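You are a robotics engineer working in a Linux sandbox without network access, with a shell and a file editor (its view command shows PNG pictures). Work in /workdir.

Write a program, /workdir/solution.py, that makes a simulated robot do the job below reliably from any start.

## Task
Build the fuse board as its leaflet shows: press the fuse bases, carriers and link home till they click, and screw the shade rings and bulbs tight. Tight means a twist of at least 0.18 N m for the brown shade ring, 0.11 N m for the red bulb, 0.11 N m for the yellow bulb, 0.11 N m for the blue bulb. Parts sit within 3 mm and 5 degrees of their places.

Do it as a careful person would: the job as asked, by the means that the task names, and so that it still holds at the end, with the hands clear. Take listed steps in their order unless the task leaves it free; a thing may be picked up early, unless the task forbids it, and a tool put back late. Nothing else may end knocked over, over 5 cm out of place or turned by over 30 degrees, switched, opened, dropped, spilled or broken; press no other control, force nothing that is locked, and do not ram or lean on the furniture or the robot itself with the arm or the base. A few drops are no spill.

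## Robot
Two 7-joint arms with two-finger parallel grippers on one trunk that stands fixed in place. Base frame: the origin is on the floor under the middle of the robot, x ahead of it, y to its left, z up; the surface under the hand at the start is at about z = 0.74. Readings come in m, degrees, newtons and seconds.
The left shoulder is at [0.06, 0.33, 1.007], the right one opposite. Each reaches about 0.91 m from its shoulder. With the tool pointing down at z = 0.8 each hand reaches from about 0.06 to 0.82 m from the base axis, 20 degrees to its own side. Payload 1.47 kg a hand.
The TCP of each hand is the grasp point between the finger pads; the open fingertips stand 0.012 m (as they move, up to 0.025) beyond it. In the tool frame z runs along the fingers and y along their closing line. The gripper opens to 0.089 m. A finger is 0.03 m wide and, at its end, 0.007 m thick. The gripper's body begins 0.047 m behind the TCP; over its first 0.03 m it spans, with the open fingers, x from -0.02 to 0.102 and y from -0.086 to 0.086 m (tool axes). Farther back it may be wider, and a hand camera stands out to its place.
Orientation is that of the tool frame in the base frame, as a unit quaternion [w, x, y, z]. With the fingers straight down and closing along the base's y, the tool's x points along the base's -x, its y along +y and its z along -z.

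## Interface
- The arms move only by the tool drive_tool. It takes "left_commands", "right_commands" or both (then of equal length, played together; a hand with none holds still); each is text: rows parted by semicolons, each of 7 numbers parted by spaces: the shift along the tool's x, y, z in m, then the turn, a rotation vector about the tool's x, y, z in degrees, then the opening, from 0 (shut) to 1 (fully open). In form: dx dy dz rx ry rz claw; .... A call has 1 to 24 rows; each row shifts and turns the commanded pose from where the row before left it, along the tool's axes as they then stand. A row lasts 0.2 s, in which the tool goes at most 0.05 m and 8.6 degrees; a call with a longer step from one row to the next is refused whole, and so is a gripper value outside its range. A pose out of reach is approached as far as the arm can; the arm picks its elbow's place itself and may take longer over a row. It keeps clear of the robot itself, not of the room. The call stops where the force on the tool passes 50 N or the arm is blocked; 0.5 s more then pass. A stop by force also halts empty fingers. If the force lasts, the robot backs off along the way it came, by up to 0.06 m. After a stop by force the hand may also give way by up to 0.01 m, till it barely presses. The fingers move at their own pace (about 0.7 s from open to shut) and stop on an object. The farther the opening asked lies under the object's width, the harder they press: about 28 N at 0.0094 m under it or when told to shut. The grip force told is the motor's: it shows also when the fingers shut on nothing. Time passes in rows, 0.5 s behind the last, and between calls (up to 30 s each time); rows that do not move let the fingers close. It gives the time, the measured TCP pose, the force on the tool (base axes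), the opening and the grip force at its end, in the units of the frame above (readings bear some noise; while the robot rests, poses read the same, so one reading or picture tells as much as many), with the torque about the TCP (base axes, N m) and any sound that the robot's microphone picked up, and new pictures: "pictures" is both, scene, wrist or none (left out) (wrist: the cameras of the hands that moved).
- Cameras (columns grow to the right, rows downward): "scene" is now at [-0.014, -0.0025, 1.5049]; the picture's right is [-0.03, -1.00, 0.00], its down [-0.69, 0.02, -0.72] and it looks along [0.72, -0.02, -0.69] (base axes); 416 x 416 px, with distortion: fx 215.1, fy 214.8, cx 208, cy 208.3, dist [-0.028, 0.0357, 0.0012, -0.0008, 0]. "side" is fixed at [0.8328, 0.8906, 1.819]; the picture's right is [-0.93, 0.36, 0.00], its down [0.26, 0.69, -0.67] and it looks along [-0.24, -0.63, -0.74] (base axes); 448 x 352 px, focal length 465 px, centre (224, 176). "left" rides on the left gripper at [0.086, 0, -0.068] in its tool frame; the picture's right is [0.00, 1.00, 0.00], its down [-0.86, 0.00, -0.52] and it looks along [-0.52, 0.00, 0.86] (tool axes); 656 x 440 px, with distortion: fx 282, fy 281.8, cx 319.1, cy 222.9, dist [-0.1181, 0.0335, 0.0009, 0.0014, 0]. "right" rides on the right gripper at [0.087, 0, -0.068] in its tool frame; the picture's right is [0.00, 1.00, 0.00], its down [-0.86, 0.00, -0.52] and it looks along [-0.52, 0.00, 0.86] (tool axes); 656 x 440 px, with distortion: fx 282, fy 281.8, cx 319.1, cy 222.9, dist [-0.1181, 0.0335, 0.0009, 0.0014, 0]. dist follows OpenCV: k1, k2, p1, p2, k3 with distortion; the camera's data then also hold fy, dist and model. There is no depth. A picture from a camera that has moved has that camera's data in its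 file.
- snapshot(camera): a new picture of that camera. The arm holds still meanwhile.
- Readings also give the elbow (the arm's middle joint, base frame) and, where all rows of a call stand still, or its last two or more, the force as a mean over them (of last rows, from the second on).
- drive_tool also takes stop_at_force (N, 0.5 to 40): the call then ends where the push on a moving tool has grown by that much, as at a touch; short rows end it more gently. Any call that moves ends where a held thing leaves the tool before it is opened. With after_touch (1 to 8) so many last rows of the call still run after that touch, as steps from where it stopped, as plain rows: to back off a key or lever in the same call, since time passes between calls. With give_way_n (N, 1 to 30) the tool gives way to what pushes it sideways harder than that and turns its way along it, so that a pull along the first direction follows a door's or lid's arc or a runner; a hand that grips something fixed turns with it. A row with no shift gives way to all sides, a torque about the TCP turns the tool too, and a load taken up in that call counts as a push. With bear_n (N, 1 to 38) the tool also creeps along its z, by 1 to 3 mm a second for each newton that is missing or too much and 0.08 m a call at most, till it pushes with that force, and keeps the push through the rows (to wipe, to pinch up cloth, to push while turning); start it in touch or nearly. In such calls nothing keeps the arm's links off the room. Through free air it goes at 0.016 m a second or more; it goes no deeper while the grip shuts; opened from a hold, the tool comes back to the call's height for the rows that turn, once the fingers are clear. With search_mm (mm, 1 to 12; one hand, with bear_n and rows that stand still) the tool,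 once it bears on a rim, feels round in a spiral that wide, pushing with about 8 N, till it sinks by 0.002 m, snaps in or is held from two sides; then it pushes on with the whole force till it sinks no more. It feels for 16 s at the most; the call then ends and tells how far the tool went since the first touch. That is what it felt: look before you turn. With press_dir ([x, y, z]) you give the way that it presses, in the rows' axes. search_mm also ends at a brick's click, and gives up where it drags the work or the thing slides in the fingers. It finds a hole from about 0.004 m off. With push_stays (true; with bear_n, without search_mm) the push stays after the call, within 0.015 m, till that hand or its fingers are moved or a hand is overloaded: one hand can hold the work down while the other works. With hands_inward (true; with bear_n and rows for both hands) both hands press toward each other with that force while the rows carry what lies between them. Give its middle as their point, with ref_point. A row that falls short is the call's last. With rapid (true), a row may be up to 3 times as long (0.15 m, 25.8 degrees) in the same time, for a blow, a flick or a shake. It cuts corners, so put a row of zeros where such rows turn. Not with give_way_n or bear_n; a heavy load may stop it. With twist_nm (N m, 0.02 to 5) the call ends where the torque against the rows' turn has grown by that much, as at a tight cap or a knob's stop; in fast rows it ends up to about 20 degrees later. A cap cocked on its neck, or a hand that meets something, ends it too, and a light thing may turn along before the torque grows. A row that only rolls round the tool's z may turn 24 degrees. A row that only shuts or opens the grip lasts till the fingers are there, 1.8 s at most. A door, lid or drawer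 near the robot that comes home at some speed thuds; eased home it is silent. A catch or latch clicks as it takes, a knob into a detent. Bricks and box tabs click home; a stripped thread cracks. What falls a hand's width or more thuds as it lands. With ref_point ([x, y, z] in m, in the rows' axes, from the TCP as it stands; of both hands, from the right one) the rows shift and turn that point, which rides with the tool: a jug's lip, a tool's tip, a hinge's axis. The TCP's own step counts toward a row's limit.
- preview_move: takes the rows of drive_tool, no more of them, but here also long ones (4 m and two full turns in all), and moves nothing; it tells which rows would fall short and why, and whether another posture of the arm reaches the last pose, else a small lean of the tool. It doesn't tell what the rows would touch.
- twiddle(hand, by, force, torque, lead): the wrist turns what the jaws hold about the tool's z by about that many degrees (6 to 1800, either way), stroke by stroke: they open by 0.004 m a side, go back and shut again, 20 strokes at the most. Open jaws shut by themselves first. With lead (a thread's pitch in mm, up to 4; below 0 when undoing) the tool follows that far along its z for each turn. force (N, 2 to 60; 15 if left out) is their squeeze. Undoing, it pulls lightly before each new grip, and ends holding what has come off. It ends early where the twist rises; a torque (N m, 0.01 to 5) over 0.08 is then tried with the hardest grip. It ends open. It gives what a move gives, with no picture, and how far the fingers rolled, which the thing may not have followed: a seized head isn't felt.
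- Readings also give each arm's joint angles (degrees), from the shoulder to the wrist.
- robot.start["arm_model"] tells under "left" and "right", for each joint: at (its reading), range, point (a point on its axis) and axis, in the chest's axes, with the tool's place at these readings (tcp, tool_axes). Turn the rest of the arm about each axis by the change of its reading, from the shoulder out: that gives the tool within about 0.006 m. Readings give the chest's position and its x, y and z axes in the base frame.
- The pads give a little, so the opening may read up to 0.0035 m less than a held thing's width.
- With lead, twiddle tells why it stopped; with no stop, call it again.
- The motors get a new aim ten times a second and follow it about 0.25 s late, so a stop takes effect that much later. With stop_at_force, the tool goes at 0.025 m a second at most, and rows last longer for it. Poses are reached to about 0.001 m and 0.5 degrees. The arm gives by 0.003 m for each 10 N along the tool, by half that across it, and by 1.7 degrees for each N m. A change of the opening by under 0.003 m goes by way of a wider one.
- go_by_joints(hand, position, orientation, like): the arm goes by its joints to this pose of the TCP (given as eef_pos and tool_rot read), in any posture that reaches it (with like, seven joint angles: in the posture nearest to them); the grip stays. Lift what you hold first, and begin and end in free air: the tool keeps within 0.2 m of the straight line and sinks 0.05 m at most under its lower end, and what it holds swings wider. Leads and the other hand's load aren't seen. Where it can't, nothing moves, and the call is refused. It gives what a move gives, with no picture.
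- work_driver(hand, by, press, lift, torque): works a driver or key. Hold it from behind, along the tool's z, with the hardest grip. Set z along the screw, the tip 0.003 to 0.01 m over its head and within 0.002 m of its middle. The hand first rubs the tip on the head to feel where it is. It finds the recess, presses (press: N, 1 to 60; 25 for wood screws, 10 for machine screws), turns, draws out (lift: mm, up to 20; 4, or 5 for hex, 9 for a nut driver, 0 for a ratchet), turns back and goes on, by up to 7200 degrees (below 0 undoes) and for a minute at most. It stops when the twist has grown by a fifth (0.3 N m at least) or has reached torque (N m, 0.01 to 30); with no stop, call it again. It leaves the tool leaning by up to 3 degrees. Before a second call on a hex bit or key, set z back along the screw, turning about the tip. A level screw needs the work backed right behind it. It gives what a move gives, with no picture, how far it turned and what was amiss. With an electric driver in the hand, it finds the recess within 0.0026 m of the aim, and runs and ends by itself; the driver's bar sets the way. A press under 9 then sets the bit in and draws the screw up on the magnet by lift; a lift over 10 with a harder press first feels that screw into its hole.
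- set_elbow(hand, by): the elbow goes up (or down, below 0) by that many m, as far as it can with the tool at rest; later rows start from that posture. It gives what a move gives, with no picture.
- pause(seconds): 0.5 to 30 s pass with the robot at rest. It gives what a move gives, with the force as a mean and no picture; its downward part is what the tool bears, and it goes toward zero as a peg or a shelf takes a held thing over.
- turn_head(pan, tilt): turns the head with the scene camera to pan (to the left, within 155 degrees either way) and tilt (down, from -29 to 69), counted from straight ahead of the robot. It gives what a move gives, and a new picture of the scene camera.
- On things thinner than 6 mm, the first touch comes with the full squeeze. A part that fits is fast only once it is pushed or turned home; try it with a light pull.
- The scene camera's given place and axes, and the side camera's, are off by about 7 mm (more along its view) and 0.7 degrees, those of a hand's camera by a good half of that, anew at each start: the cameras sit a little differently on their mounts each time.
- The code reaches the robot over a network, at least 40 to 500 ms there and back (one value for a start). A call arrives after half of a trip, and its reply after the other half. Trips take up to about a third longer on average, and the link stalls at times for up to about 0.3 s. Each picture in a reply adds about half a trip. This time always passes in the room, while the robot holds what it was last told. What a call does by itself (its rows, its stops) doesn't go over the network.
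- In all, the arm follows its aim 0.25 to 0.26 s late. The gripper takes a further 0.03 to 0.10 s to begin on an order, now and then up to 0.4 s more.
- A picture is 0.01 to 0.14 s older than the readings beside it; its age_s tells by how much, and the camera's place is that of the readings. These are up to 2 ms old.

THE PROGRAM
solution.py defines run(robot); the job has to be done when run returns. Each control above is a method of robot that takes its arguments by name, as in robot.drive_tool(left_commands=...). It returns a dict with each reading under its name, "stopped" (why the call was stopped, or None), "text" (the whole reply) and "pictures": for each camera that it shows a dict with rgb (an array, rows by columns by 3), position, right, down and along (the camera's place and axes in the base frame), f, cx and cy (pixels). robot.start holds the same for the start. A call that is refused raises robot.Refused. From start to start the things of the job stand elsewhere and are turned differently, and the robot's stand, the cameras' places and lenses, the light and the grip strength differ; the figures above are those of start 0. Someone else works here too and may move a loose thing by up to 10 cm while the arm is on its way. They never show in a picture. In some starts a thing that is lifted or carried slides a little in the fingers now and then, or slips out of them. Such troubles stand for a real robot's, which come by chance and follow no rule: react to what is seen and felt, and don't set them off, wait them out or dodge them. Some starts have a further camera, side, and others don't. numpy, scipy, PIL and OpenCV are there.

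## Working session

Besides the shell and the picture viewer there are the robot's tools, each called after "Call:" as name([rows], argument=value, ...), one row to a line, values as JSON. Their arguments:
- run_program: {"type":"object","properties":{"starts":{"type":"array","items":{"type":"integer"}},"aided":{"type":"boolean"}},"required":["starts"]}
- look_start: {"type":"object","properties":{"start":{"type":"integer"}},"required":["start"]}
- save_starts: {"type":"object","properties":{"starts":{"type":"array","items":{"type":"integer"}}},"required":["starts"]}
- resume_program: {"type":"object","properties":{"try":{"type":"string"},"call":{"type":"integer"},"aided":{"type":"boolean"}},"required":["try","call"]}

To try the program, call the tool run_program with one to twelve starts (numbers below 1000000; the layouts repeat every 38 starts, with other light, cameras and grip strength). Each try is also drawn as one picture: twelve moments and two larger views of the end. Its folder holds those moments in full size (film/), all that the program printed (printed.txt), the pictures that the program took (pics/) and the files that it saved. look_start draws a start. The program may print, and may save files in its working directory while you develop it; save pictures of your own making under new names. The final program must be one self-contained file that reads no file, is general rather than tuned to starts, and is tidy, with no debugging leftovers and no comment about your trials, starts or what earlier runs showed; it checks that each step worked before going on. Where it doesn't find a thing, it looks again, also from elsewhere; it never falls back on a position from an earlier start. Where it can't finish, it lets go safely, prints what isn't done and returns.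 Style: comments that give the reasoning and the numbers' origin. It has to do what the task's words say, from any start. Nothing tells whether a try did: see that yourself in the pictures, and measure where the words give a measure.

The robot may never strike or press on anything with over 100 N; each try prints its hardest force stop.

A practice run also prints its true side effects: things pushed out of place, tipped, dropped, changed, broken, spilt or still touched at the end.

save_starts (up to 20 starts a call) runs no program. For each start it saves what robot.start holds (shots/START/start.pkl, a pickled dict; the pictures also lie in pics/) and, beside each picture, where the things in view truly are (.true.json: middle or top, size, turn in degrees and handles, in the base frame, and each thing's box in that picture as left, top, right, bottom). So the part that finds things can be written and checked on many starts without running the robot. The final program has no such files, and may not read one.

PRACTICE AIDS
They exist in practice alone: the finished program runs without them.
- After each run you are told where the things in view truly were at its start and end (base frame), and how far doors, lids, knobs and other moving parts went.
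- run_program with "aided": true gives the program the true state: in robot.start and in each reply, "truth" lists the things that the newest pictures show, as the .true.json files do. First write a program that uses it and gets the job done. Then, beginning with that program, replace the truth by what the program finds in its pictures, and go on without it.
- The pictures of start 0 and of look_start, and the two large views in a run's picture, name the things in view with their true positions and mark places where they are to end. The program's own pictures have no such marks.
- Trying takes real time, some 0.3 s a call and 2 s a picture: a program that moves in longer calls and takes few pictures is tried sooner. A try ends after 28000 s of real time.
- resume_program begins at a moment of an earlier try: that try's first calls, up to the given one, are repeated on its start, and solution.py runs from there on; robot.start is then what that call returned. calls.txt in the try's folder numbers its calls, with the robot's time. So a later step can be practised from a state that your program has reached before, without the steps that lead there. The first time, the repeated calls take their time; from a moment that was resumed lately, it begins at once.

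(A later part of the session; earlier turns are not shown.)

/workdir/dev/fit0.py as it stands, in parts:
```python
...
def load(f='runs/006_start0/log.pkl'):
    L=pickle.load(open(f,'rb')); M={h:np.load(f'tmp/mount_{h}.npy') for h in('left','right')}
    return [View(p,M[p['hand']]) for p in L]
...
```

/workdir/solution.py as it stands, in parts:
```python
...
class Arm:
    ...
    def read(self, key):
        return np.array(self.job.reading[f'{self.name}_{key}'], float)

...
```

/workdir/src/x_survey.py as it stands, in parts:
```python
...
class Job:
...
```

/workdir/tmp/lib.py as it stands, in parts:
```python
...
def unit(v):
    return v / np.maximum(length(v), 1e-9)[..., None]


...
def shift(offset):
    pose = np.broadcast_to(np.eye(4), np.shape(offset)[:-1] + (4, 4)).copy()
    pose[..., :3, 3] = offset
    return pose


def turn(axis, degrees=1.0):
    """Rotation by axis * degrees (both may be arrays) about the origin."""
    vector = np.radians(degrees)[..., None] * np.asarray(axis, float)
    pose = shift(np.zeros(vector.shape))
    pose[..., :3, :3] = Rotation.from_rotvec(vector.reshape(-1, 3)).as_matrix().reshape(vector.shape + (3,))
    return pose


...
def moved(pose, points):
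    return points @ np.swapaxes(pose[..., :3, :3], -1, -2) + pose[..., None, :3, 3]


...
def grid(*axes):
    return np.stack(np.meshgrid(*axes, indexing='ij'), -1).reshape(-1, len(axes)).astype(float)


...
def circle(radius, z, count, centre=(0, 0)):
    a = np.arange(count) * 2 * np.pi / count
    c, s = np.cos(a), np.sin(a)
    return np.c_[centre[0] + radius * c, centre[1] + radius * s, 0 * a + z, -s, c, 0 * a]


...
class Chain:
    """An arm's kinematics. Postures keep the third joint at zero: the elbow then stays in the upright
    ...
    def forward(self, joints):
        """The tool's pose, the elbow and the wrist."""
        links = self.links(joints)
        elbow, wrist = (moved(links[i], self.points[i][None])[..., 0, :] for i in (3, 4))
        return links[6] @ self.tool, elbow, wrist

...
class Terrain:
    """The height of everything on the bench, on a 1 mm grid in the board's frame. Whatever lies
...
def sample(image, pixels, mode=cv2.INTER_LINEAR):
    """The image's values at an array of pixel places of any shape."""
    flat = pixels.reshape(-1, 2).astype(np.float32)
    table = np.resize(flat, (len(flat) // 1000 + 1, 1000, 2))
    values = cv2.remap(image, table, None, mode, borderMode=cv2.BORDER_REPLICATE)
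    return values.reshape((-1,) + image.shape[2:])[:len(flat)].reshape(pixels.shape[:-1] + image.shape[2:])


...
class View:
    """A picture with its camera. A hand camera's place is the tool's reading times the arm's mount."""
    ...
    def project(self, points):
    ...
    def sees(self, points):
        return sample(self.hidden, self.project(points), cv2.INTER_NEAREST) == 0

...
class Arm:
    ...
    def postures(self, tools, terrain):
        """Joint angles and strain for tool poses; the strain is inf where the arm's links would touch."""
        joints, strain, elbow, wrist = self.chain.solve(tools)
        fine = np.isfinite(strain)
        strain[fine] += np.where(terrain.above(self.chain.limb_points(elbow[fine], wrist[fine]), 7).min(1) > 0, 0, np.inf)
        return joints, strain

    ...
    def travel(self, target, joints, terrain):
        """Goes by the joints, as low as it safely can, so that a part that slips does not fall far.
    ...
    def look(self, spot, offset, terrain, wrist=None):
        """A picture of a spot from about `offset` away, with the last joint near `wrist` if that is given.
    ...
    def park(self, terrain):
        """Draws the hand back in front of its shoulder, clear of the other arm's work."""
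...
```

Call:
run_program(starts=[0,35,33,16])

```text
start 0: the program ran to its end; ended at 109 s after 77 calls; force stops 0; side effects: none; picture: runs/012_start0/film.png
truly, at the start (base frame, m): cream lamp dome middle [0.548, -0.21, 0.764], turned 90.0 degrees; cream lamp dome middle [0.62, -0.446, 0.752], turned 136.0 degrees; cream lamp dome middle [0.466, -0.328, 0.758], turned -65.0 degrees; large fuse base middle [0.542, 0.322, 0.767], turned -87.0 degrees; large fuse carrier middle [0.657, 0.268, 0.768], turned 157.0 degrees; brown shade ring middle [0.407, -0.103, 0.746], turned -6.0 degrees; red bulb middle [0.792, -0.141, 0.789], turned 171.0 degrees; medium fuse base middle [0.464, 0.079, 0.76], turned -111.0 degrees; medium fuse carrier middle [0.681, 0.39, 0.766], turned 91.0 degrees; brown shade ring middle [0.719, -0.447, 0.746], turned -38.0 degrees; yellow bulb middle [0.573, -0.295, 0.789], turned 54.0 degrees; small fuse base middle [0.546, 0.38, 0.763], turned 87.0 degrees; small fuse carrier middle [0.777, 0.377, 0.764], turned -100.0 degrees; brown shade ring middle [0.617, -0.226, 0.758], turned -89.0 degrees; blue bulb middle [0.798, -0.241, 0.789], turned 164.0 degrees; black neutral link middle [0.593, 0.261, 0.763], turned 65.0 degrees
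truly, at the end (base frame, m): cream lamp dome middle [0.548, -0.21, 0.764], turned 90.0 degrees; cream lamp dome middle [0.62, -0.446, 0.752], turned 136.0 degrees; cream lamp dome middle [0.466, -0.328, 0.758], turned -65.0 degrees; large fuse base middle [0.542, 0.322, 0.767], turned -87.0 degrees; large fuse carrier middle [0.657, 0.268, 0.768], turned 157.0 degrees; brown shade ring middle [0.407, -0.103, 0.746], turned -6.0 degrees; red bulb middle [0.792, -0.141, 0.789], turned 171.0 degrees; medium fuse base middle [0.464, 0.079, 0.76], turned -111.0 degrees; medium fuse carrier middle [0.681, 0.39, 0.766], turned 91.0 degrees; brown shade ring middle [0.719, -0.447, 0.746], turned -38.0 degrees; yellow bulb middle [0.573, -0.295, 0.789], turned 54.0 degrees; small fuse base middle [0.546, 0.38, 0.763], turned 87.0 degrees; small fuse carrier middle [0.777, 0.377, 0.764], turned -100.0 degrees; brown shade ring middle [0.617, -0.226, 0.758], turned -89.0 degrees; blue bulb middle [0.798, -0.241, 0.789], turned 164.0 degrees; black neutral link middle [0.593, 0.261, 0.763], turned 65.0 degrees
0.85231626 [608.   0. 782.] [0. 0. 0.]
0.7445811 [640.   8. 782.] [0. 0. 0.]
0.9580193756727664 [633.     5.12 782.22] [ 0.    0.   -0.29] [ 78.18   1.83 -63.27] [ 0.05 -0.14  0.1 ]
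0.9388581952117864 [633.08   5.24 781.98] [0.   0.   0.03] [ 78.32  -0.18 -64.54] [ 0.32 -0.23 -0.21]
0.9297744790179846 [633.05   5.23 782.06] [0. 0. 0.] [array([ 78.42,   1.63, -62.49]), array([ 78.1 ,   0.4 , -64.49])] 108.8 1.40633933

start 35: the program ran to its end; ended at 107 s after 76 calls; force stops 0; side effects: none; picture: runs/012_start35/film.png
truly, at the start (base frame, m): cream lamp dome middle [0.608, -0.551, 0.752], turned 57.0 degrees; cream lamp dome middle [0.514, -0.448, 0.758], turned -101.0 degrees; cream lamp dome middle [0.607, -0.42, 0.764], turned -169.0 degrees; large fuse base middle [0.61, 0.237, 0.767], turned 147.0 degrees; large fuse carrier middle [0.506, 0.028, 0.759], turned 113.0 degrees; brown shade ring middle [0.692, -0.299, 0.758], turned -79.0 degrees; red bulb middle [0.571, -0.307, 0.789], turned -66.0 degrees; medium fuse base middle [0.613, 0.12, 0.765], turned -90.0 degrees; medium fuse carrier middle [0.699, 0.264, 0.771], turned -168.0 degrees; brown shade ring middle [0.738, -0.383, 0.758], turned 90.0 degrees; yellow bulb middle [0.741, -0.549, 0.777], turned 160.0 degrees; small fuse base middle [0.509, 0.109, 0.751], turned 16.0 degrees; small fuse carrier middle [0.719, 0.183, 0.766], turned -179.0 degrees; brown shade ring middle [0.72, -0.457, 0.758], turned 90.0 degrees; blue bulb middle [0.501, -0.378, 0.777], turned 91.0 degrees; black neutral link middle [0.784, 0.218, 0.763], turned -157.0 degrees
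truly, at the end (base frame, m): cream lamp dome middle [0.608, -0.551, 0.752], turned 57.0 degrees; cream lamp dome middle [0.514, -0.448, 0.758], turned -101.0 degrees; cream lamp dome middle [0.607, -0.42, 0.764], turned -169.0 degrees; large fuse base middle [0.61, 0.237, 0.767], turned 147.0 degrees; large fuse carrier middle [0.506, 0.028, 0.759], turned 113.0 degrees; brown shade ring middle [0.692, -0.299, 0.758], turned -79.0 degrees; red bulb middle [0.571, -0.307, 0.789], turned -66.0 degrees; medium fuse base middle [0.613, 0.12, 0.765], turned -90.0 degrees; medium fuse carrier middle [0.699, 0.264, 0.771], turned -168.0 degrees; brown shade ring middle [0.738, -0.383, 0.758], turned 90.0 degrees; yellow bulb middle [0.741, -0.549, 0.777], turned 160.0 degrees; small fuse base middle [0.509, 0.109, 0.751], turned 16.0 degrees; small fuse carrier middle [0.719, 0.183, 0.766], turned -179.0 degrees; brown shade ring middle [0.72, -0.457, 0.758], turned 90.0 degrees; blue bulb middle [0.501, -0.378, 0.777], turned 91.0 degrees; black neutral link middle [0.784, 0.218, 0.763], turned -157.0 degrees
0.81780946 [ 684. -100.  782.] [0. 0. 0.]
0.7615062 [684. -90. 782.] [0. 0. 0.]
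0.937888198757764 [683.24 -94.73 781.29] [0.   0.   0.45] [ 83.46   2.8  -68.97] [-0.01  0.19 -0.3 ]
0.9283422459893048 [683.22 -94.76 781.84] [0.   0.   0.05] [ 81.35   0.78 -56.76] [-0.14  0.37 -0.22]
0.9274493001999429 [683.18 -94.76 781.92] [0. 0. 0.] [array([ 84.48,   2.79, -69.  ]), array([ 81.3 ,   0.88, -56.65])] 106.7 1.405360876

start 33: the program crashed; ended at 2 s after 1 calls; force stops 0; side effects: none; picture: runs/012_start33/film.png
truly, at the start (base frame, m): cream lamp dome middle [0.576, -0.119, 0.764], turned 150.0 degrees; cream lamp dome middle [0.61, -0.265, 0.764], turned -33.0 degrees; cream lamp dome middle [0.504, -0.244, 0.764], turned 36.0 degrees; large fuse base middle [0.762, 0.303, 0.767], turned -82.0 degrees; large fuse carrier middle [0.454, 0.214, 0.759], turned -82.0 degrees; brown shade ring middle [0.703, -0.357, 0.746], turned 2.0 degrees; red bulb middle [0.695, -0.254, 0.789], turned -35.0 degrees; medium fuse base middle [0.461, 0.29, 0.759], turned -51.0 degrees; medium fuse carrier middle [0.553, 0.353, 0.771], turned -130.0 degrees; brown shade ring middle [0.688, -0.183, 0.758], turned 90.0 degrees; yellow bulb middle [0.665, -0.107, 0.789], turned -135.0 degrees; small fuse base middle [0.563, 0.455, 0.763], turned -90.0 degrees; small fuse carrier middle [0.478, 0.472, 0.759], turned -172.0 degrees; brown shade ring middle [0.45, -0.077, 0.746], turned 81.0 degrees; blue bulb middle [0.455, 0.015, 0.759], turned 83.0 degrees; black neutral link middle [0.788, 0.217, 0.763], turned -125.0 degrees
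truly, at the end (base frame, m): cream lamp dome middle [0.576, -0.119, 0.764], turned 150.0 degrees; cream lamp dome middle [0.61, -0.265, 0.764], turned -33.0 degrees; cream lamp dome middle [0.504, -0.244, 0.764], turned 36.0 degrees; large fuse base middle [0.762, 0.303, 0.767], turned -82.0 degrees; large fuse carrier middle [0.454, 0.214, 0.759], turned -82.0 degrees; brown shade ring middle [0.703, -0.357, 0.746], turned 2.0 degrees; red bulb middle [0.695, -0.254, 0.789], turned -35.0 degrees; medium fuse base middle [0.461, 0.29, 0.759], turned -51.0 degrees; medium fuse carrier middle [0.553, 0.353, 0.771], turned -130.0 degrees; brown shade ring middle [0.688, -0.183, 0.758], turned 90.0 degrees; yellow bulb middle [0.665, -0.107, 0.789], turned -135.0 degrees; small fuse base middle [0.563, 0.455, 0.763], turned -90.0 degrees; small fuse carrier middle [0.478, 0.472, 0.759], turned -172.0 degrees; brown shade ring middle [0.45, -0.077, 0.746], turned 81.0 degrees; blue bulb middle [0.455, 0.015, 0.759], turned 83.0 degrees; black neutral link middle [0.788, 0.217, 0.763], turned -125.0 degrees
0.79464406 [624.  92. 782.] [0. 0. 0.]
Traceback (most recent call last):
  File "solution.py", line 731, in run
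    job.arms[1].park(ter)
    ~~~~~~~~~~~~~~~~^^^^^
  File "solution.py", line 699, in park
    self.travel(tools[best], joints[best], terrain)
    ~~~~~~~~~~~^^^^^^^^^^^^^^^^^^^^^^^^^^^^^^^^^^^^
  File "solution.py", line 652, in travel
    self.leg(posture)
    ~~~~~~~~^^^^^^^^^
  File "solution.py", line 667, in leg
    raise Trouble(f'the {self.name} arm was stopped: {reply["stopped"]}')
<run_path>.Trouble: the right arm was stopped: stopped (right hand): the arm was blocked (upper arm on something outside); the commanded pose is now the measured one

start 16: the program ran to its end; ended at 94 s after 76 calls; force stops 0; side effects: none; picture: runs/012_start16/film.png
truly, at the start (base frame, m): cream lamp dome middle [0.702, -0.43, 0.752], turned -123.0 degrees; cream lamp dome middle [0.406, -0.25, 0.752], turned 23.0 degrees; cream lamp dome middle [0.601, -0.402, 0.762], turned -122.0 degrees; large fuse base middle [0.402, 0.168, 0.761], turned -40.0 degrees; large fuse carrier middle [0.399, 0.276, 0.759], turned -60.0 degrees; brown shade ring middle [0.631, -0.247, 0.758], turned -6.0 degrees; red bulb middle [0.486, -0.422, 0.777], turned 143.0 degrees; medium fuse base middle [0.427, 0.074, 0.759], turned -1.0 degrees; medium fuse carrier middle [0.736, 0.224, 0.771], turned -10.0 degrees; brown shade ring middle [0.539, -0.256, 0.758], turned 99.0 degrees; yellow bulb middle [0.713, -0.356, 0.792], turned 90.0 degrees; small fuse base middle [0.587, 0.24, 0.763], turned 44.0 degrees; small fuse carrier middle [0.404, 0.39, 0.752], turned -35.0 degrees; brown shade ring middle [0.723, -0.129, 0.758], turned 8.0 degrees; blue bulb middle [0.713, -0.204, 0.792], turned 90.0 degrees; black neutral link middle [0.726, 0.287, 0.772],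 turned -90.0 degrees
truly, at the end (base frame, m): cream lamp dome middle [0.702, -0.43, 0.752], turned -123.0 degrees; cream lamp dome middle [0.406, -0.25, 0.752], turned 23.0 degrees; cream lamp dome middle [0.601, -0.402, 0.762], turned -122.0 degrees; large fuse base middle [0.402, 0.168, 0.761], turned -40.0 degrees; large fuse carrier middle [0.399, 0.276, 0.759], turned -60.0 degrees; brown shade ring middle [0.631, -0.247, 0.758], turned -6.0 degrees; red bulb middle [0.486, -0.422, 0.777], turned 143.0 degrees; medium fuse base middle [0.427, 0.074, 0.759], turned -1.0 degrees; medium fuse carrier middle [0.736, 0.224, 0.771], turned -10.0 degrees; brown shade ring middle [0.539, -0.256, 0.758], turned 99.0 degrees; yellow bulb middle [0.713, -0.356, 0.792], turned 90.0 degrees; small fuse base middle [0.587, 0.24, 0.763], turned 44.0 degrees; small fuse carrier middle [0.404, 0.39, 0.752], turned -35.0 degrees; brown shade ring middle [0.723, -0.129, 0.758], turned 8.0 degrees; blue bulb middle [0.713, -0.204, 0.792], turned 90.0 degrees; black neutral link middle [0.726, 0.287, 0.772], turned -90.0 degrees
0.8380193 [576.  -4. 782.] [0. 0. 0.]
0.75773096 [586.   4. 782.] [0. 0. 0.]
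0.9762150982419855 [583.14   5.25 781.88] [0.   0.   0.33] [ 82.56  -0.18 -63.33] [ 0.2  -0.14 -0.11]
0.936432982201235 [583.07   5.11 781.85] [0.   0.   0.02] [ 85.47  -0.89 -64.28] [-0.06 -0.   -0.25]
90 -400 the right arm was stopped: stopped (right hand): the arm was blocked (forearm on something outside); the commanded pose is now the measured one
0.9314613526570048 [583.08   5.08 781.82] [0. 0. 0.] [array([ 82.79,   0.4 , -62.96]), array([ 85.06,  -0.34, -64.05])] 94.0 1.415397546
```

```bash
cd /workdir; cat runs/012_start16/calls.txt | tail -14 | cut -c1-250; ls runs/012_start16 runs/012_start33/film; cat > tmp/k3.py <<'E'
exec(open('solution.py').read())
import pickle,time
np.set_printoptions(suppress=True,precision=1,linewidth=170)
B=pickle.load(open('tmp/board_rough.pkl','rb'))
for s in range(38):
    S=pickle.load(open(f'shots/{s}/start.pkl','rb'))
    e=np.array(S['right_elbow'])*1000
    if e[1]-B[s][1]*1000<-455: print(s,S['right_joint angles'],e,round(e[1]-B[s][1]*1000))
E
python tmp/k3.py
```

```text
63 79.4 s go_by_joints
64 80.5 s pause
65 80.6 s snapshot
66 82.0 s go_by_joints
67 83.1 s pause
68 83.2 s snapshot
69 84.8 s go_by_joints
70 86.8 s go_by_joints
71 87.9 s pause
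72 88.0 s snapshot
73 89.3 s go_by_joints
74 90.4 s pause
75 90.5 s snapshot
76 94.0 s go_by_joints
runs/012_start16:
calls.txt
film
film.png
pics
printed.txt
solution.py
survey.pkl

runs/012_start33/film:
00_0s.png
01_0s.png
02_0s.png
03_0s.png
04_0s.png
05_0s.png
06_2s.png
07_2s.png
08_2s.png
09_2s.png
10_2s.png
11_2s.png
0 [80.7, -29.8, -49.6, 126.2, -23.1, 75.4, -138.7] [  79.7 -451.1 1277.5] -455
1 [76.5, -38.8, -43.4, 122.6, -25.5, 87.9, -138.9] [  58.4 -485.7 1258. ] -486
4 [62.6, -33.4, -24.4, 120.8, -13.1, 90.2, -138.2] [  24.6 -447.5 1281.5] -464
6 [82.6, -23.6, -49.7, 119.9, -18.3, 76.6, -140.2] [  87.2 -420.2 1287.8] -464
8 [62.6, -32.7, -24.6, 122.0, -13.0, 88.3, -138.0] [  26.2 -445.6 1277.4] -478
10 [57.1, -26.4, -19.8, 117.4, -8.7, 87.6, -140.4] [  30.  -413.7 1290.9] -462
13 [82.5, -28.4, -48.0, 117.4, -20.9, 82.9, -139.1] [  84.9 -443.8 1280. ] -460
16 [80.5, -32.7, -47.6, 123.2, -23.9, 81.0, -138.3] [  77.3 -462.9 1273. ] -459
17 [59.2, -25.7, -21.4, 120.1, -9.2, 84.1, -139.4] [  32.4 -409.9 1292.5] -470
21 [80.4, -30.8, -49.3, 126.5, -23.6, 76.0, -138.6] [  78.9 -454.9 1275.3] -503
24 [82.9, -22.3, -51.5, 123.8, -18.3, 71.4, -140.4] [  88.9 -416.4 1289.5] -480
33 [83.0, -21.7, -49.3, 116.6, -16.6, 78.5, -140.8] [  89.3 -413.3 1293. ] -505
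36 [78.3, -35.1, -45.2, 122.0, -24.2, 84.8, -138.8] [  69.4 -473.3 1269.1] -481
37 [82.3, -30.1, -49.0, 121.9, -22.7, 79.7, -138.3] [  86.3 -450.6 1278. ] -459
```

View /workdir/runs/012_start16/film.png

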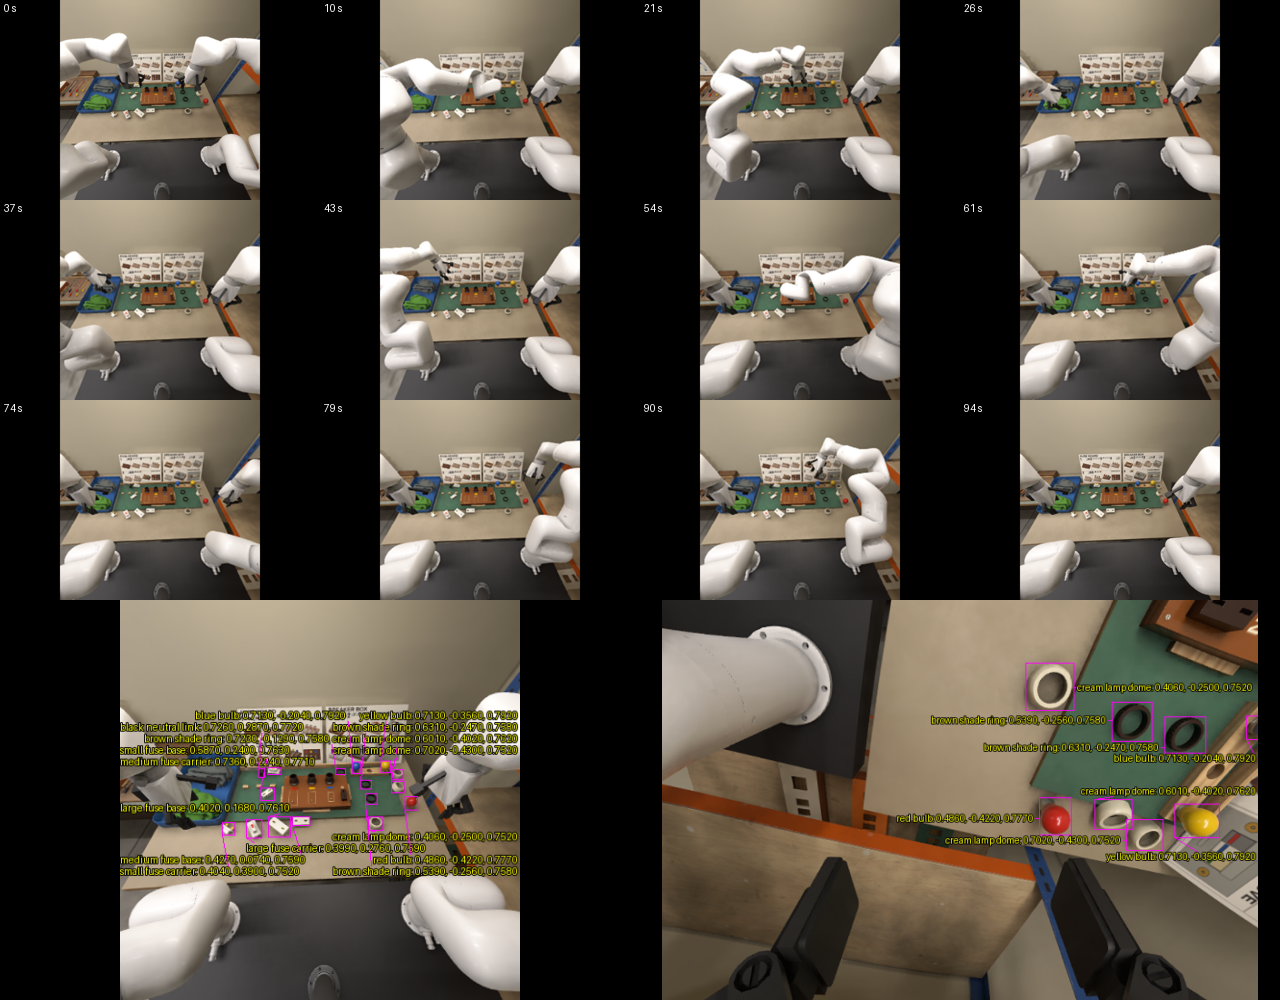

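```bash
cd /workdir; cat > tmp/ld.py <<'E'
import pickle,time,sys,types
np.set_printoptions(suppress=True,precision=2,linewidth=170)
def load_views(f):
    D=pickle.load(open(f,'rb')); arms={h:types.SimpleNamespace(name=h,mount=m) for h,m in D['mounts'].items()}; V=[]
    for d in D['views']:
        a=arms[d['hand']]; a.pose=d['tool']; a.gap=d['gap']; p=dict(d['pic']); p['rgb']=cv2.imdecode(p['png'],1); V.append(View(p,a))
    return D['board'],V
def mosaic(ims,nc,f='tmp/a.png',w=None):
    ims=[np.ascontiguousarray(i[...,::-1]) for i in ims]
    if w: ims=[cv2.resize(i,(w,w*i.shape[0]//i.shape[1]),interpolation=cv2.INTER_AREA) for i in ims]
    while len(ims)%nc: ims.append(ims[0]*0)
    cv2.imwrite(f,np.vstack([np.hstack(ims[i:i+nc]) for i in range(0,len(ims),nc)]))
E
cat > tmp/g4.py <<'E'
exec(open('tmp/lib.py').read()+open('tmp/ld.py').read())
for s in (0,16):
    B,V=load_views(f'runs/012_start{s}/survey.pkl')
    P=grid(np.arange(-220,-100,20),np.arange(-640,-480,2),np.arange(-200,60,2)); acc=[]
    for v in V[12:]:
        W=moved(B,P); c=sample(v.rgb,v.project(W)).astype(float); ok=v.sees(W); o=(c[:,0]>1.7*c[:,1])&(c[:,0]>2.5*c[:,2])
        acc.append(np.where(ok,o,np.nan))
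    m=np.nanmean(acc,0); n=np.isfinite(acc).sum(0); good=(m>0.99)&(n>=3); print(s,P[good].min(0),P[good].max(0),good.sum())
    Q=P[good]; print([(y,Q[Q[:,1]==y,2].min(),Q[Q[:,1]==y,2].max()) for y in np.unique(Q[:,1])[::-1][:30:3]])
E
python tmp/g4.py 2>&1 | grep -v Warn | sed 's/np.float64//g'
cat tmp/lib.py src/x_survey.py | sed '/^def run/,$d' > solution.py; cat >> solution.py <<'E'
def run(robot):
    import pickle
    job=Job(robot); job.board=shift((633,5,782)); ter=Terrain(job.board,[]); L,R=job.arms; out=[]
    def save(v,o): out.append(dict(hand=v.arm.name, tool=v.tool, gap=v.gap, q=o.joints, pic=dict(png=cv2.imencode('.png', v.rgb)[1], f=v.focal[0], fy=v.focal[1], cx=v.centre[0], cy=v.centre[1], dist=v.distortion)))
    for a,o,sg in((L,R,1),(R,L,-1)):
        a.park(ter); d=np.array([np.cos(0.8),sg*np.sin(0.8),0]); S=o.chain.shoulder
        T=(shift(S+d*270+(0,0,-130))@turn(Z,np.array([100.*sg]))@turn(Y,180)); q,c=o.postures(T,ter); o.travel(T[0],q[0],ter)
        try: save(a.look(S+d*120+(0,0,200),d*520+(0,0,-30),ter),o)
        except Trouble as e: print(e)
        a.park(ter); o.park(ter)
    pickle.dump(dict(board=job.board,mounts={a.name:a.mount for a in job.arms},views=out),open('survey.pkl','wb'))
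E
```

```text
  m=np.nanmean(acc,0); n=np.isfinite(acc).sum(0); good=(m>0.99)&(n>=3); print(s,P[good].min(0),P[good].max(0),good.sum())
0 [-220. -594.  -52.] [-120. -518.   42.] 1547
[((-518.0), (42.0), (42.0)), ((-524.0), (30.0), (38.0)), ((-530.0), (20.0), (32.0)), ((-536.0), (8.0), (28.0)), ((-542.0), (-4.0), (24.0)), ((-548.0), (-12.0), (16.0)), ((-554.0), (-24.0), (14.0)), ((-560.0), (-30.0), (8.0)), ((-566.0), (-36.0), (0.0)), ((-572.0), (-40.0), (-10.0))]
16 [-220. -626.  -90.] [-120. -506.   52.] 3462
[((-506.0), (52.0), (52.0)), ((-514.0), (46.0), (46.0)), ((-520.0), (32.0), (42.0)), ((-526.0), (22.0), (36.0)), ((-532.0), (12.0), (32.0)), ((-538.0), (4.0), (26.0)), ((-544.0), (-8.0), (22.0)), ((-550.0), (-16.0), (18.0)), ((-556.0), (-26.0), (14.0)), ((-562.0), (-32.0), (4.0))]
```

Call:
run_program(starts=[0], aided=true)

```text
start 0: the program ran to its end; ended at 34 s after 19 calls; force stops 0; side effects: none; picture: runs/013_start0/film.png
truly, at the start (base frame, m): cream lamp dome middle [0.548, -0.21, 0.764], turned 90.0 degrees; cream lamp dome middle [0.62, -0.446, 0.752], turned 136.0 degrees; cream lamp dome middle [0.466, -0.328, 0.758], turned -65.0 degrees; large fuse base middle [0.542, 0.322, 0.767], turned -87.0 degrees; large fuse carrier middle [0.657, 0.268, 0.768], turned 157.0 degrees; brown shade ring middle [0.407, -0.103, 0.746], turned -6.0 degrees; red bulb middle [0.792, -0.141, 0.789], turned 171.0 degrees; medium fuse base middle [0.464, 0.079, 0.76], turned -111.0 degrees; medium fuse carrier middle [0.681, 0.39, 0.766], turned 91.0 degrees; brown shade ring middle [0.719, -0.447, 0.746], turned -38.0 degrees; yellow bulb middle [0.573, -0.295, 0.789], turned 54.0 degrees; small fuse base middle [0.546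, 0.38, 0.763], turned 87.0 degrees; small fuse carrier middle [0.777, 0.377, 0.764], turned -100.0 degrees; brown shade ring middle [0.617, -0.226, 0.758], turned -89.0 degrees; blue bulb middle [0.798, -0.241, 0.789], turned 164.0 degrees; black neutral link middle [0.593, 0.261, 0.763], turned 65.0 degrees
truly, at the end (base frame, m): cream lamp dome middle [0.548, -0.21, 0.764], turned 90.0 degrees; cream lamp dome middle [0.62, -0.446, 0.752], turned 136.0 degrees; cream lamp dome middle [0.466, -0.328, 0.758], turned -65.0 degrees; large fuse base middle [0.542, 0.322, 0.767], turned -87.0 degrees; large fuse carrier middle [0.657, 0.268, 0.768], turned 157.0 degrees; brown shade ring middle [0.407, -0.103, 0.746], turned -6.0 degrees; red bulb middle [0.792, -0.141, 0.789], turned 171.0 degrees; medium fuse base middle [0.464, 0.079, 0.76], turned -111.0 degrees; medium fuse carrier middle [0.681, 0.39, 0.766], turned 91.0 degrees; brown shade ring middle [0.719, -0.447, 0.746], turned -38.0 degrees; yellow bulb middle [0.573, -0.295, 0.789], turned 54.0 degrees; small fuse base middle [0.546, 0.38, 0.763], turned 87.0 degrees; small fuse carrier middle [0.777, 0.377, 0.764], turned -100.0 degrees; brown shade ring middle [0.617, -0.226, 0.758], turned -89.0 degrees; blue bulb middle [0.798, -0.241, 0.789], turned 164.0 degrees; black neutral link middle [0.593, 0.261, 0.763], turned 65.0 degrees
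```

```bash
cd /workdir; cat > tmp/g5.py <<'E'
exec(open('tmp/lib.py').read()+open('tmp/ld.py').read())
B,V=load_views('runs/013_start0/survey.pkl'); D=pickle.load(open('runs/013_start0/survey.pkl','rb')); M=pickle.load(open('runs/012_start0/survey.pkl','rb'))['mounts']
S=pickle.load(open('shots/0/start.pkl','rb')); ims=[]
for v,d in zip(V,D['views']):
    v.arm.mount=M[v.arm.name]; o='right' if v.arm.name=='left' else 'left'; c=Chain(S['arm_model'][o],np.array(S['chest position'])); T,e,w=c.forward(d['q']); print(d['q'])
    side=unit(np.cross(Z,w-c.shoulder)); im=cv2.resize(v.rgb,None,fx=2,fy=2,interpolation=cv2.INTER_CUBIC)
    for p in [c.shoulder,(c.shoulder+e)/2,c.shoulder*0.25+e*0.75,e,e*0.7+w*0.3,e*0.3+w*0.7,w]:
        for k in range(-120,121,20):
            u=v.project(p+k*side)*2+0.5; cv2.circle(im,tuple(u.astype(int)),3 if k==0 else 2,(255,0,0) if k>0 else (0,0,255) if k<0 else (0,255,0),-1)
    ims.append(im[:,300:1050])
mosaic(ims,2)
E
python tmp/g5.py
```

```text
[ 42.6 -34.3   3.4 163.2   2.5  51.  123.9]
[ 42.9 -34.1   3.  163.    2.2  51.3 124. ]
```

View /workdir/tmp/a.png

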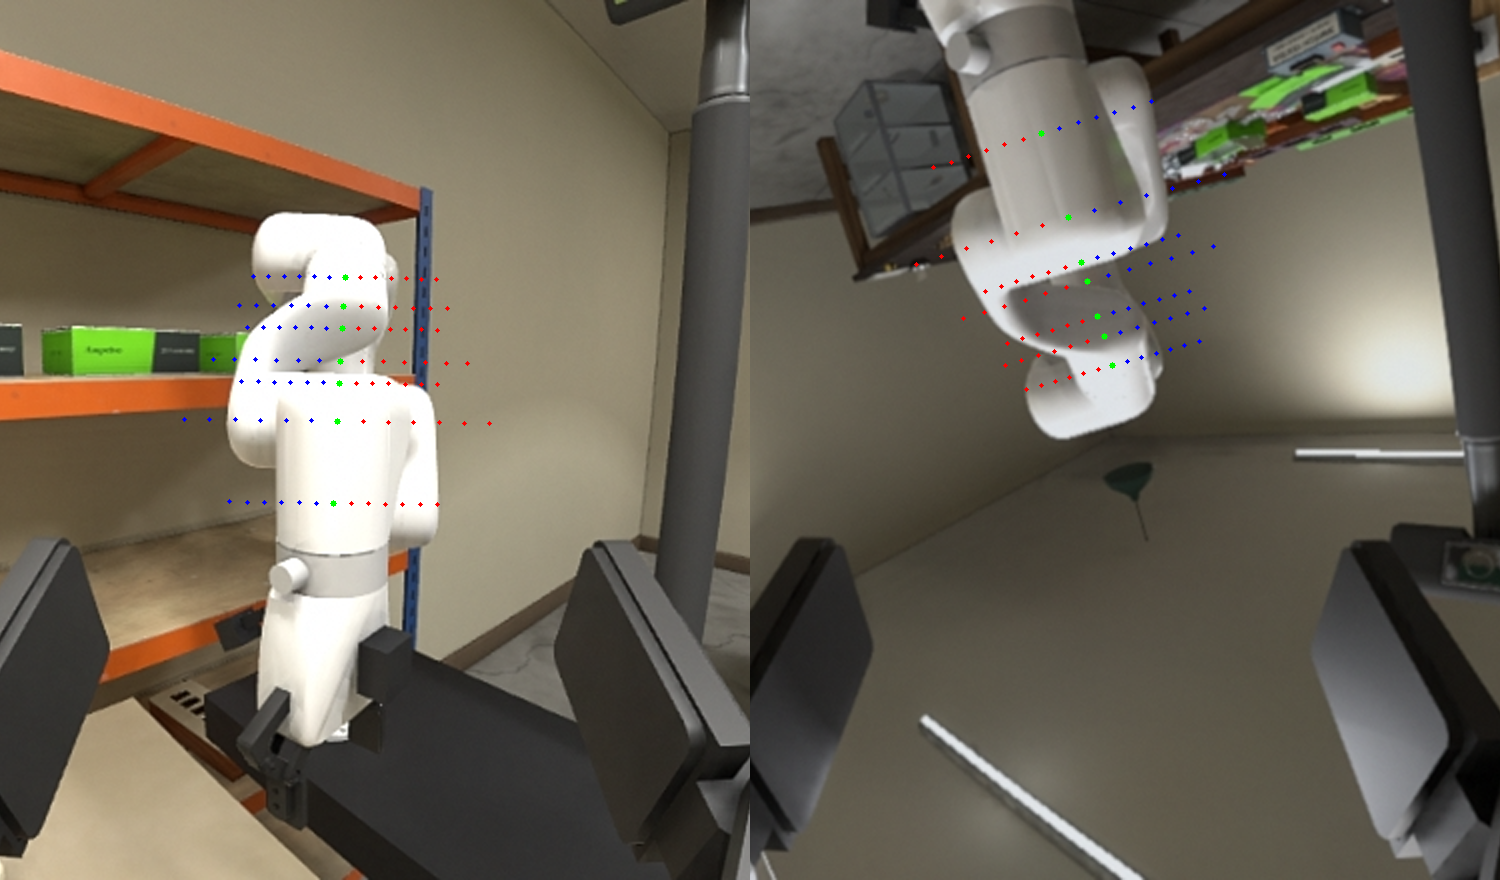

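```bash
cd /workdir; ls; ls src tmp runs; wc -l src/*.py; cat src/m0_base.py
```

```text
dev
pics
runs
shots
solution.py
src
start0
tmp
runs:
003_start20
004_start0
005_start0
005_start30
005_start33
005_start9
006_start0
007_start0
008_start0
009_start0
010_start0
011_start0
012_start0
012_start16
012_start33
012_start35
013_start0

src:
m0_base.py
m1_models.py
m2_arm.py
m3_terrain.py
m4_view.py
m6_motion.py
x_survey.py

tmp:
a.png
b.png
b.py
board_rough.pkl
cal.py
cal2.py
cal3.py
cal4.py
cal5.py
e0.png
e1.png
e10.png
e11.png
e12.png
e13.png
e14.png
e15.png
e2.png
e3.png
e4.png
e5.png
e6.png
e7.png
e8.png
e9.png
f.py
g.py
g2.py
g3.py
g4.py
g5.py
k.py
k2.py
k3.py
ld.py
lib.py
m.py
mount0.npy
mount_left.npy
mount_right.npy
mount_right2.npy
o.py
s1.py
s2.py
s3.py
t.py
v.py
   98 src/m0_base.py
  148 src/m1_models.py
  101 src/m2_arm.py
   42 src/m3_terrain.py
  165 src/m4_view.py
  146 src/m6_motion.py
   53 src/x_survey.py
  753 total
"""Builds the fuse board in the leaflet's order: bases, link and carriers, domes, rings, bulbs.

The hand cameras are calibrated on the board's print, and the parts are found by matching their
shapes to several pictures. Each part is picked with a grip that also suits its place; where there
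is none, it is first set down elsewhere, turned or within the other arm's reach.

Lengths are in mm, angles in degrees, poses are 4x4 matrices in the robot's base frame.
"""
import itertools

import cv2
import numpy as np
from scipy.spatial.transform import Rotation

cv2.setNumThreads(1)
X, Y, Z = np.eye(3)
inv = np.linalg.inv


class Trouble(Exception):
    """A step did not go as planned; the job looks again and makes a new plan."""


# ---------------------------------------------------------------- geometry

def length(v):
    return np.sqrt(np.sum(np.square(v), axis=-1))


def unit(v):
    return v / np.maximum(length(v), 1e-9)[..., None]


def dot(a, b):
    return np.sum(a * b, axis=-1)


def shift(offset):
    pose = np.broadcast_to(np.eye(4), np.shape(offset)[:-1] + (4, 4)).copy()
    pose[..., :3, 3] = offset
    return pose


def turn(axis, degrees=1.0):
    """Rotation by axis * degrees (both may be arrays) about the origin."""
    vector = np.radians(degrees)[..., None] * np.asarray(axis, float)
    pose = shift(np.zeros(vector.shape))
    pose[..., :3, :3] = Rotation.from_rotvec(vector.reshape(-1, 3)).as_matrix().reshape(vector.shape + (3,))
    return pose


def turn_about(point, axis, degrees=1.0):
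    return shift(point) @ turn(axis, degrees) @ shift(-np.asarray(point))


def turn_of(pose):
    """The rotation vector of a pose, in degrees."""
    return np.degrees(Rotation.from_matrix(pose[..., :3, :3]).as_rotvec())


def origin(pose):
    return pose[..., :3, 3]


def moved(pose, points):
    return points @ np.swapaxes(pose[..., :3, :3], -1, -2) + pose[..., None, :3, 3]


def lean(pose):
    """How far a pose's z axis is from pointing up."""
    return np.degrees(np.arccos(np.clip(pose[..., 2, 2], -1, 1)))


def grid(*axes):
    return np.stack(np.meshgrid(*axes, indexing='ij'), -1).reshape(-1, len(axes)).astype(float)


def corners(box):
    return grid(box[0:2], box[2:4], box[4:6])


def segment(a, b, count):
    """Points along a straight edge, clear of its ends, each with the edge's direction."""
    a, b = np.asarray(a, float), np.asarray(b, float)
    points = a + np.linspace(0.12, 0.88, count)[:, None] * (b - a)
    return np.hstack([points, np.tile(unit(b - a), (count, 1))])


def circle(radius, z, count, centre=(0, 0)):
    a = np.arange(count) * 2 * np.pi / count
    c, s = np.cos(a), np.sin(a)
    return np.c_[centre[0] + radius * c, centre[1] + radius * s, 0 * a + z, -s, c, 0 * a]


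def rectangle(centre, half_x, half_y, spacing):
    ring = np.array(centre) + np.array([(-1, -1, 0), (1, -1, 0), (1, 1, 0), (-1, 1, 0)]) * (half_x, half_y, 0)
    return np.vstack([segment(a, b, int(length(b - a) / spacing) + 2) for a, b in zip(ring, np.roll(ring, -1, 0))])
```

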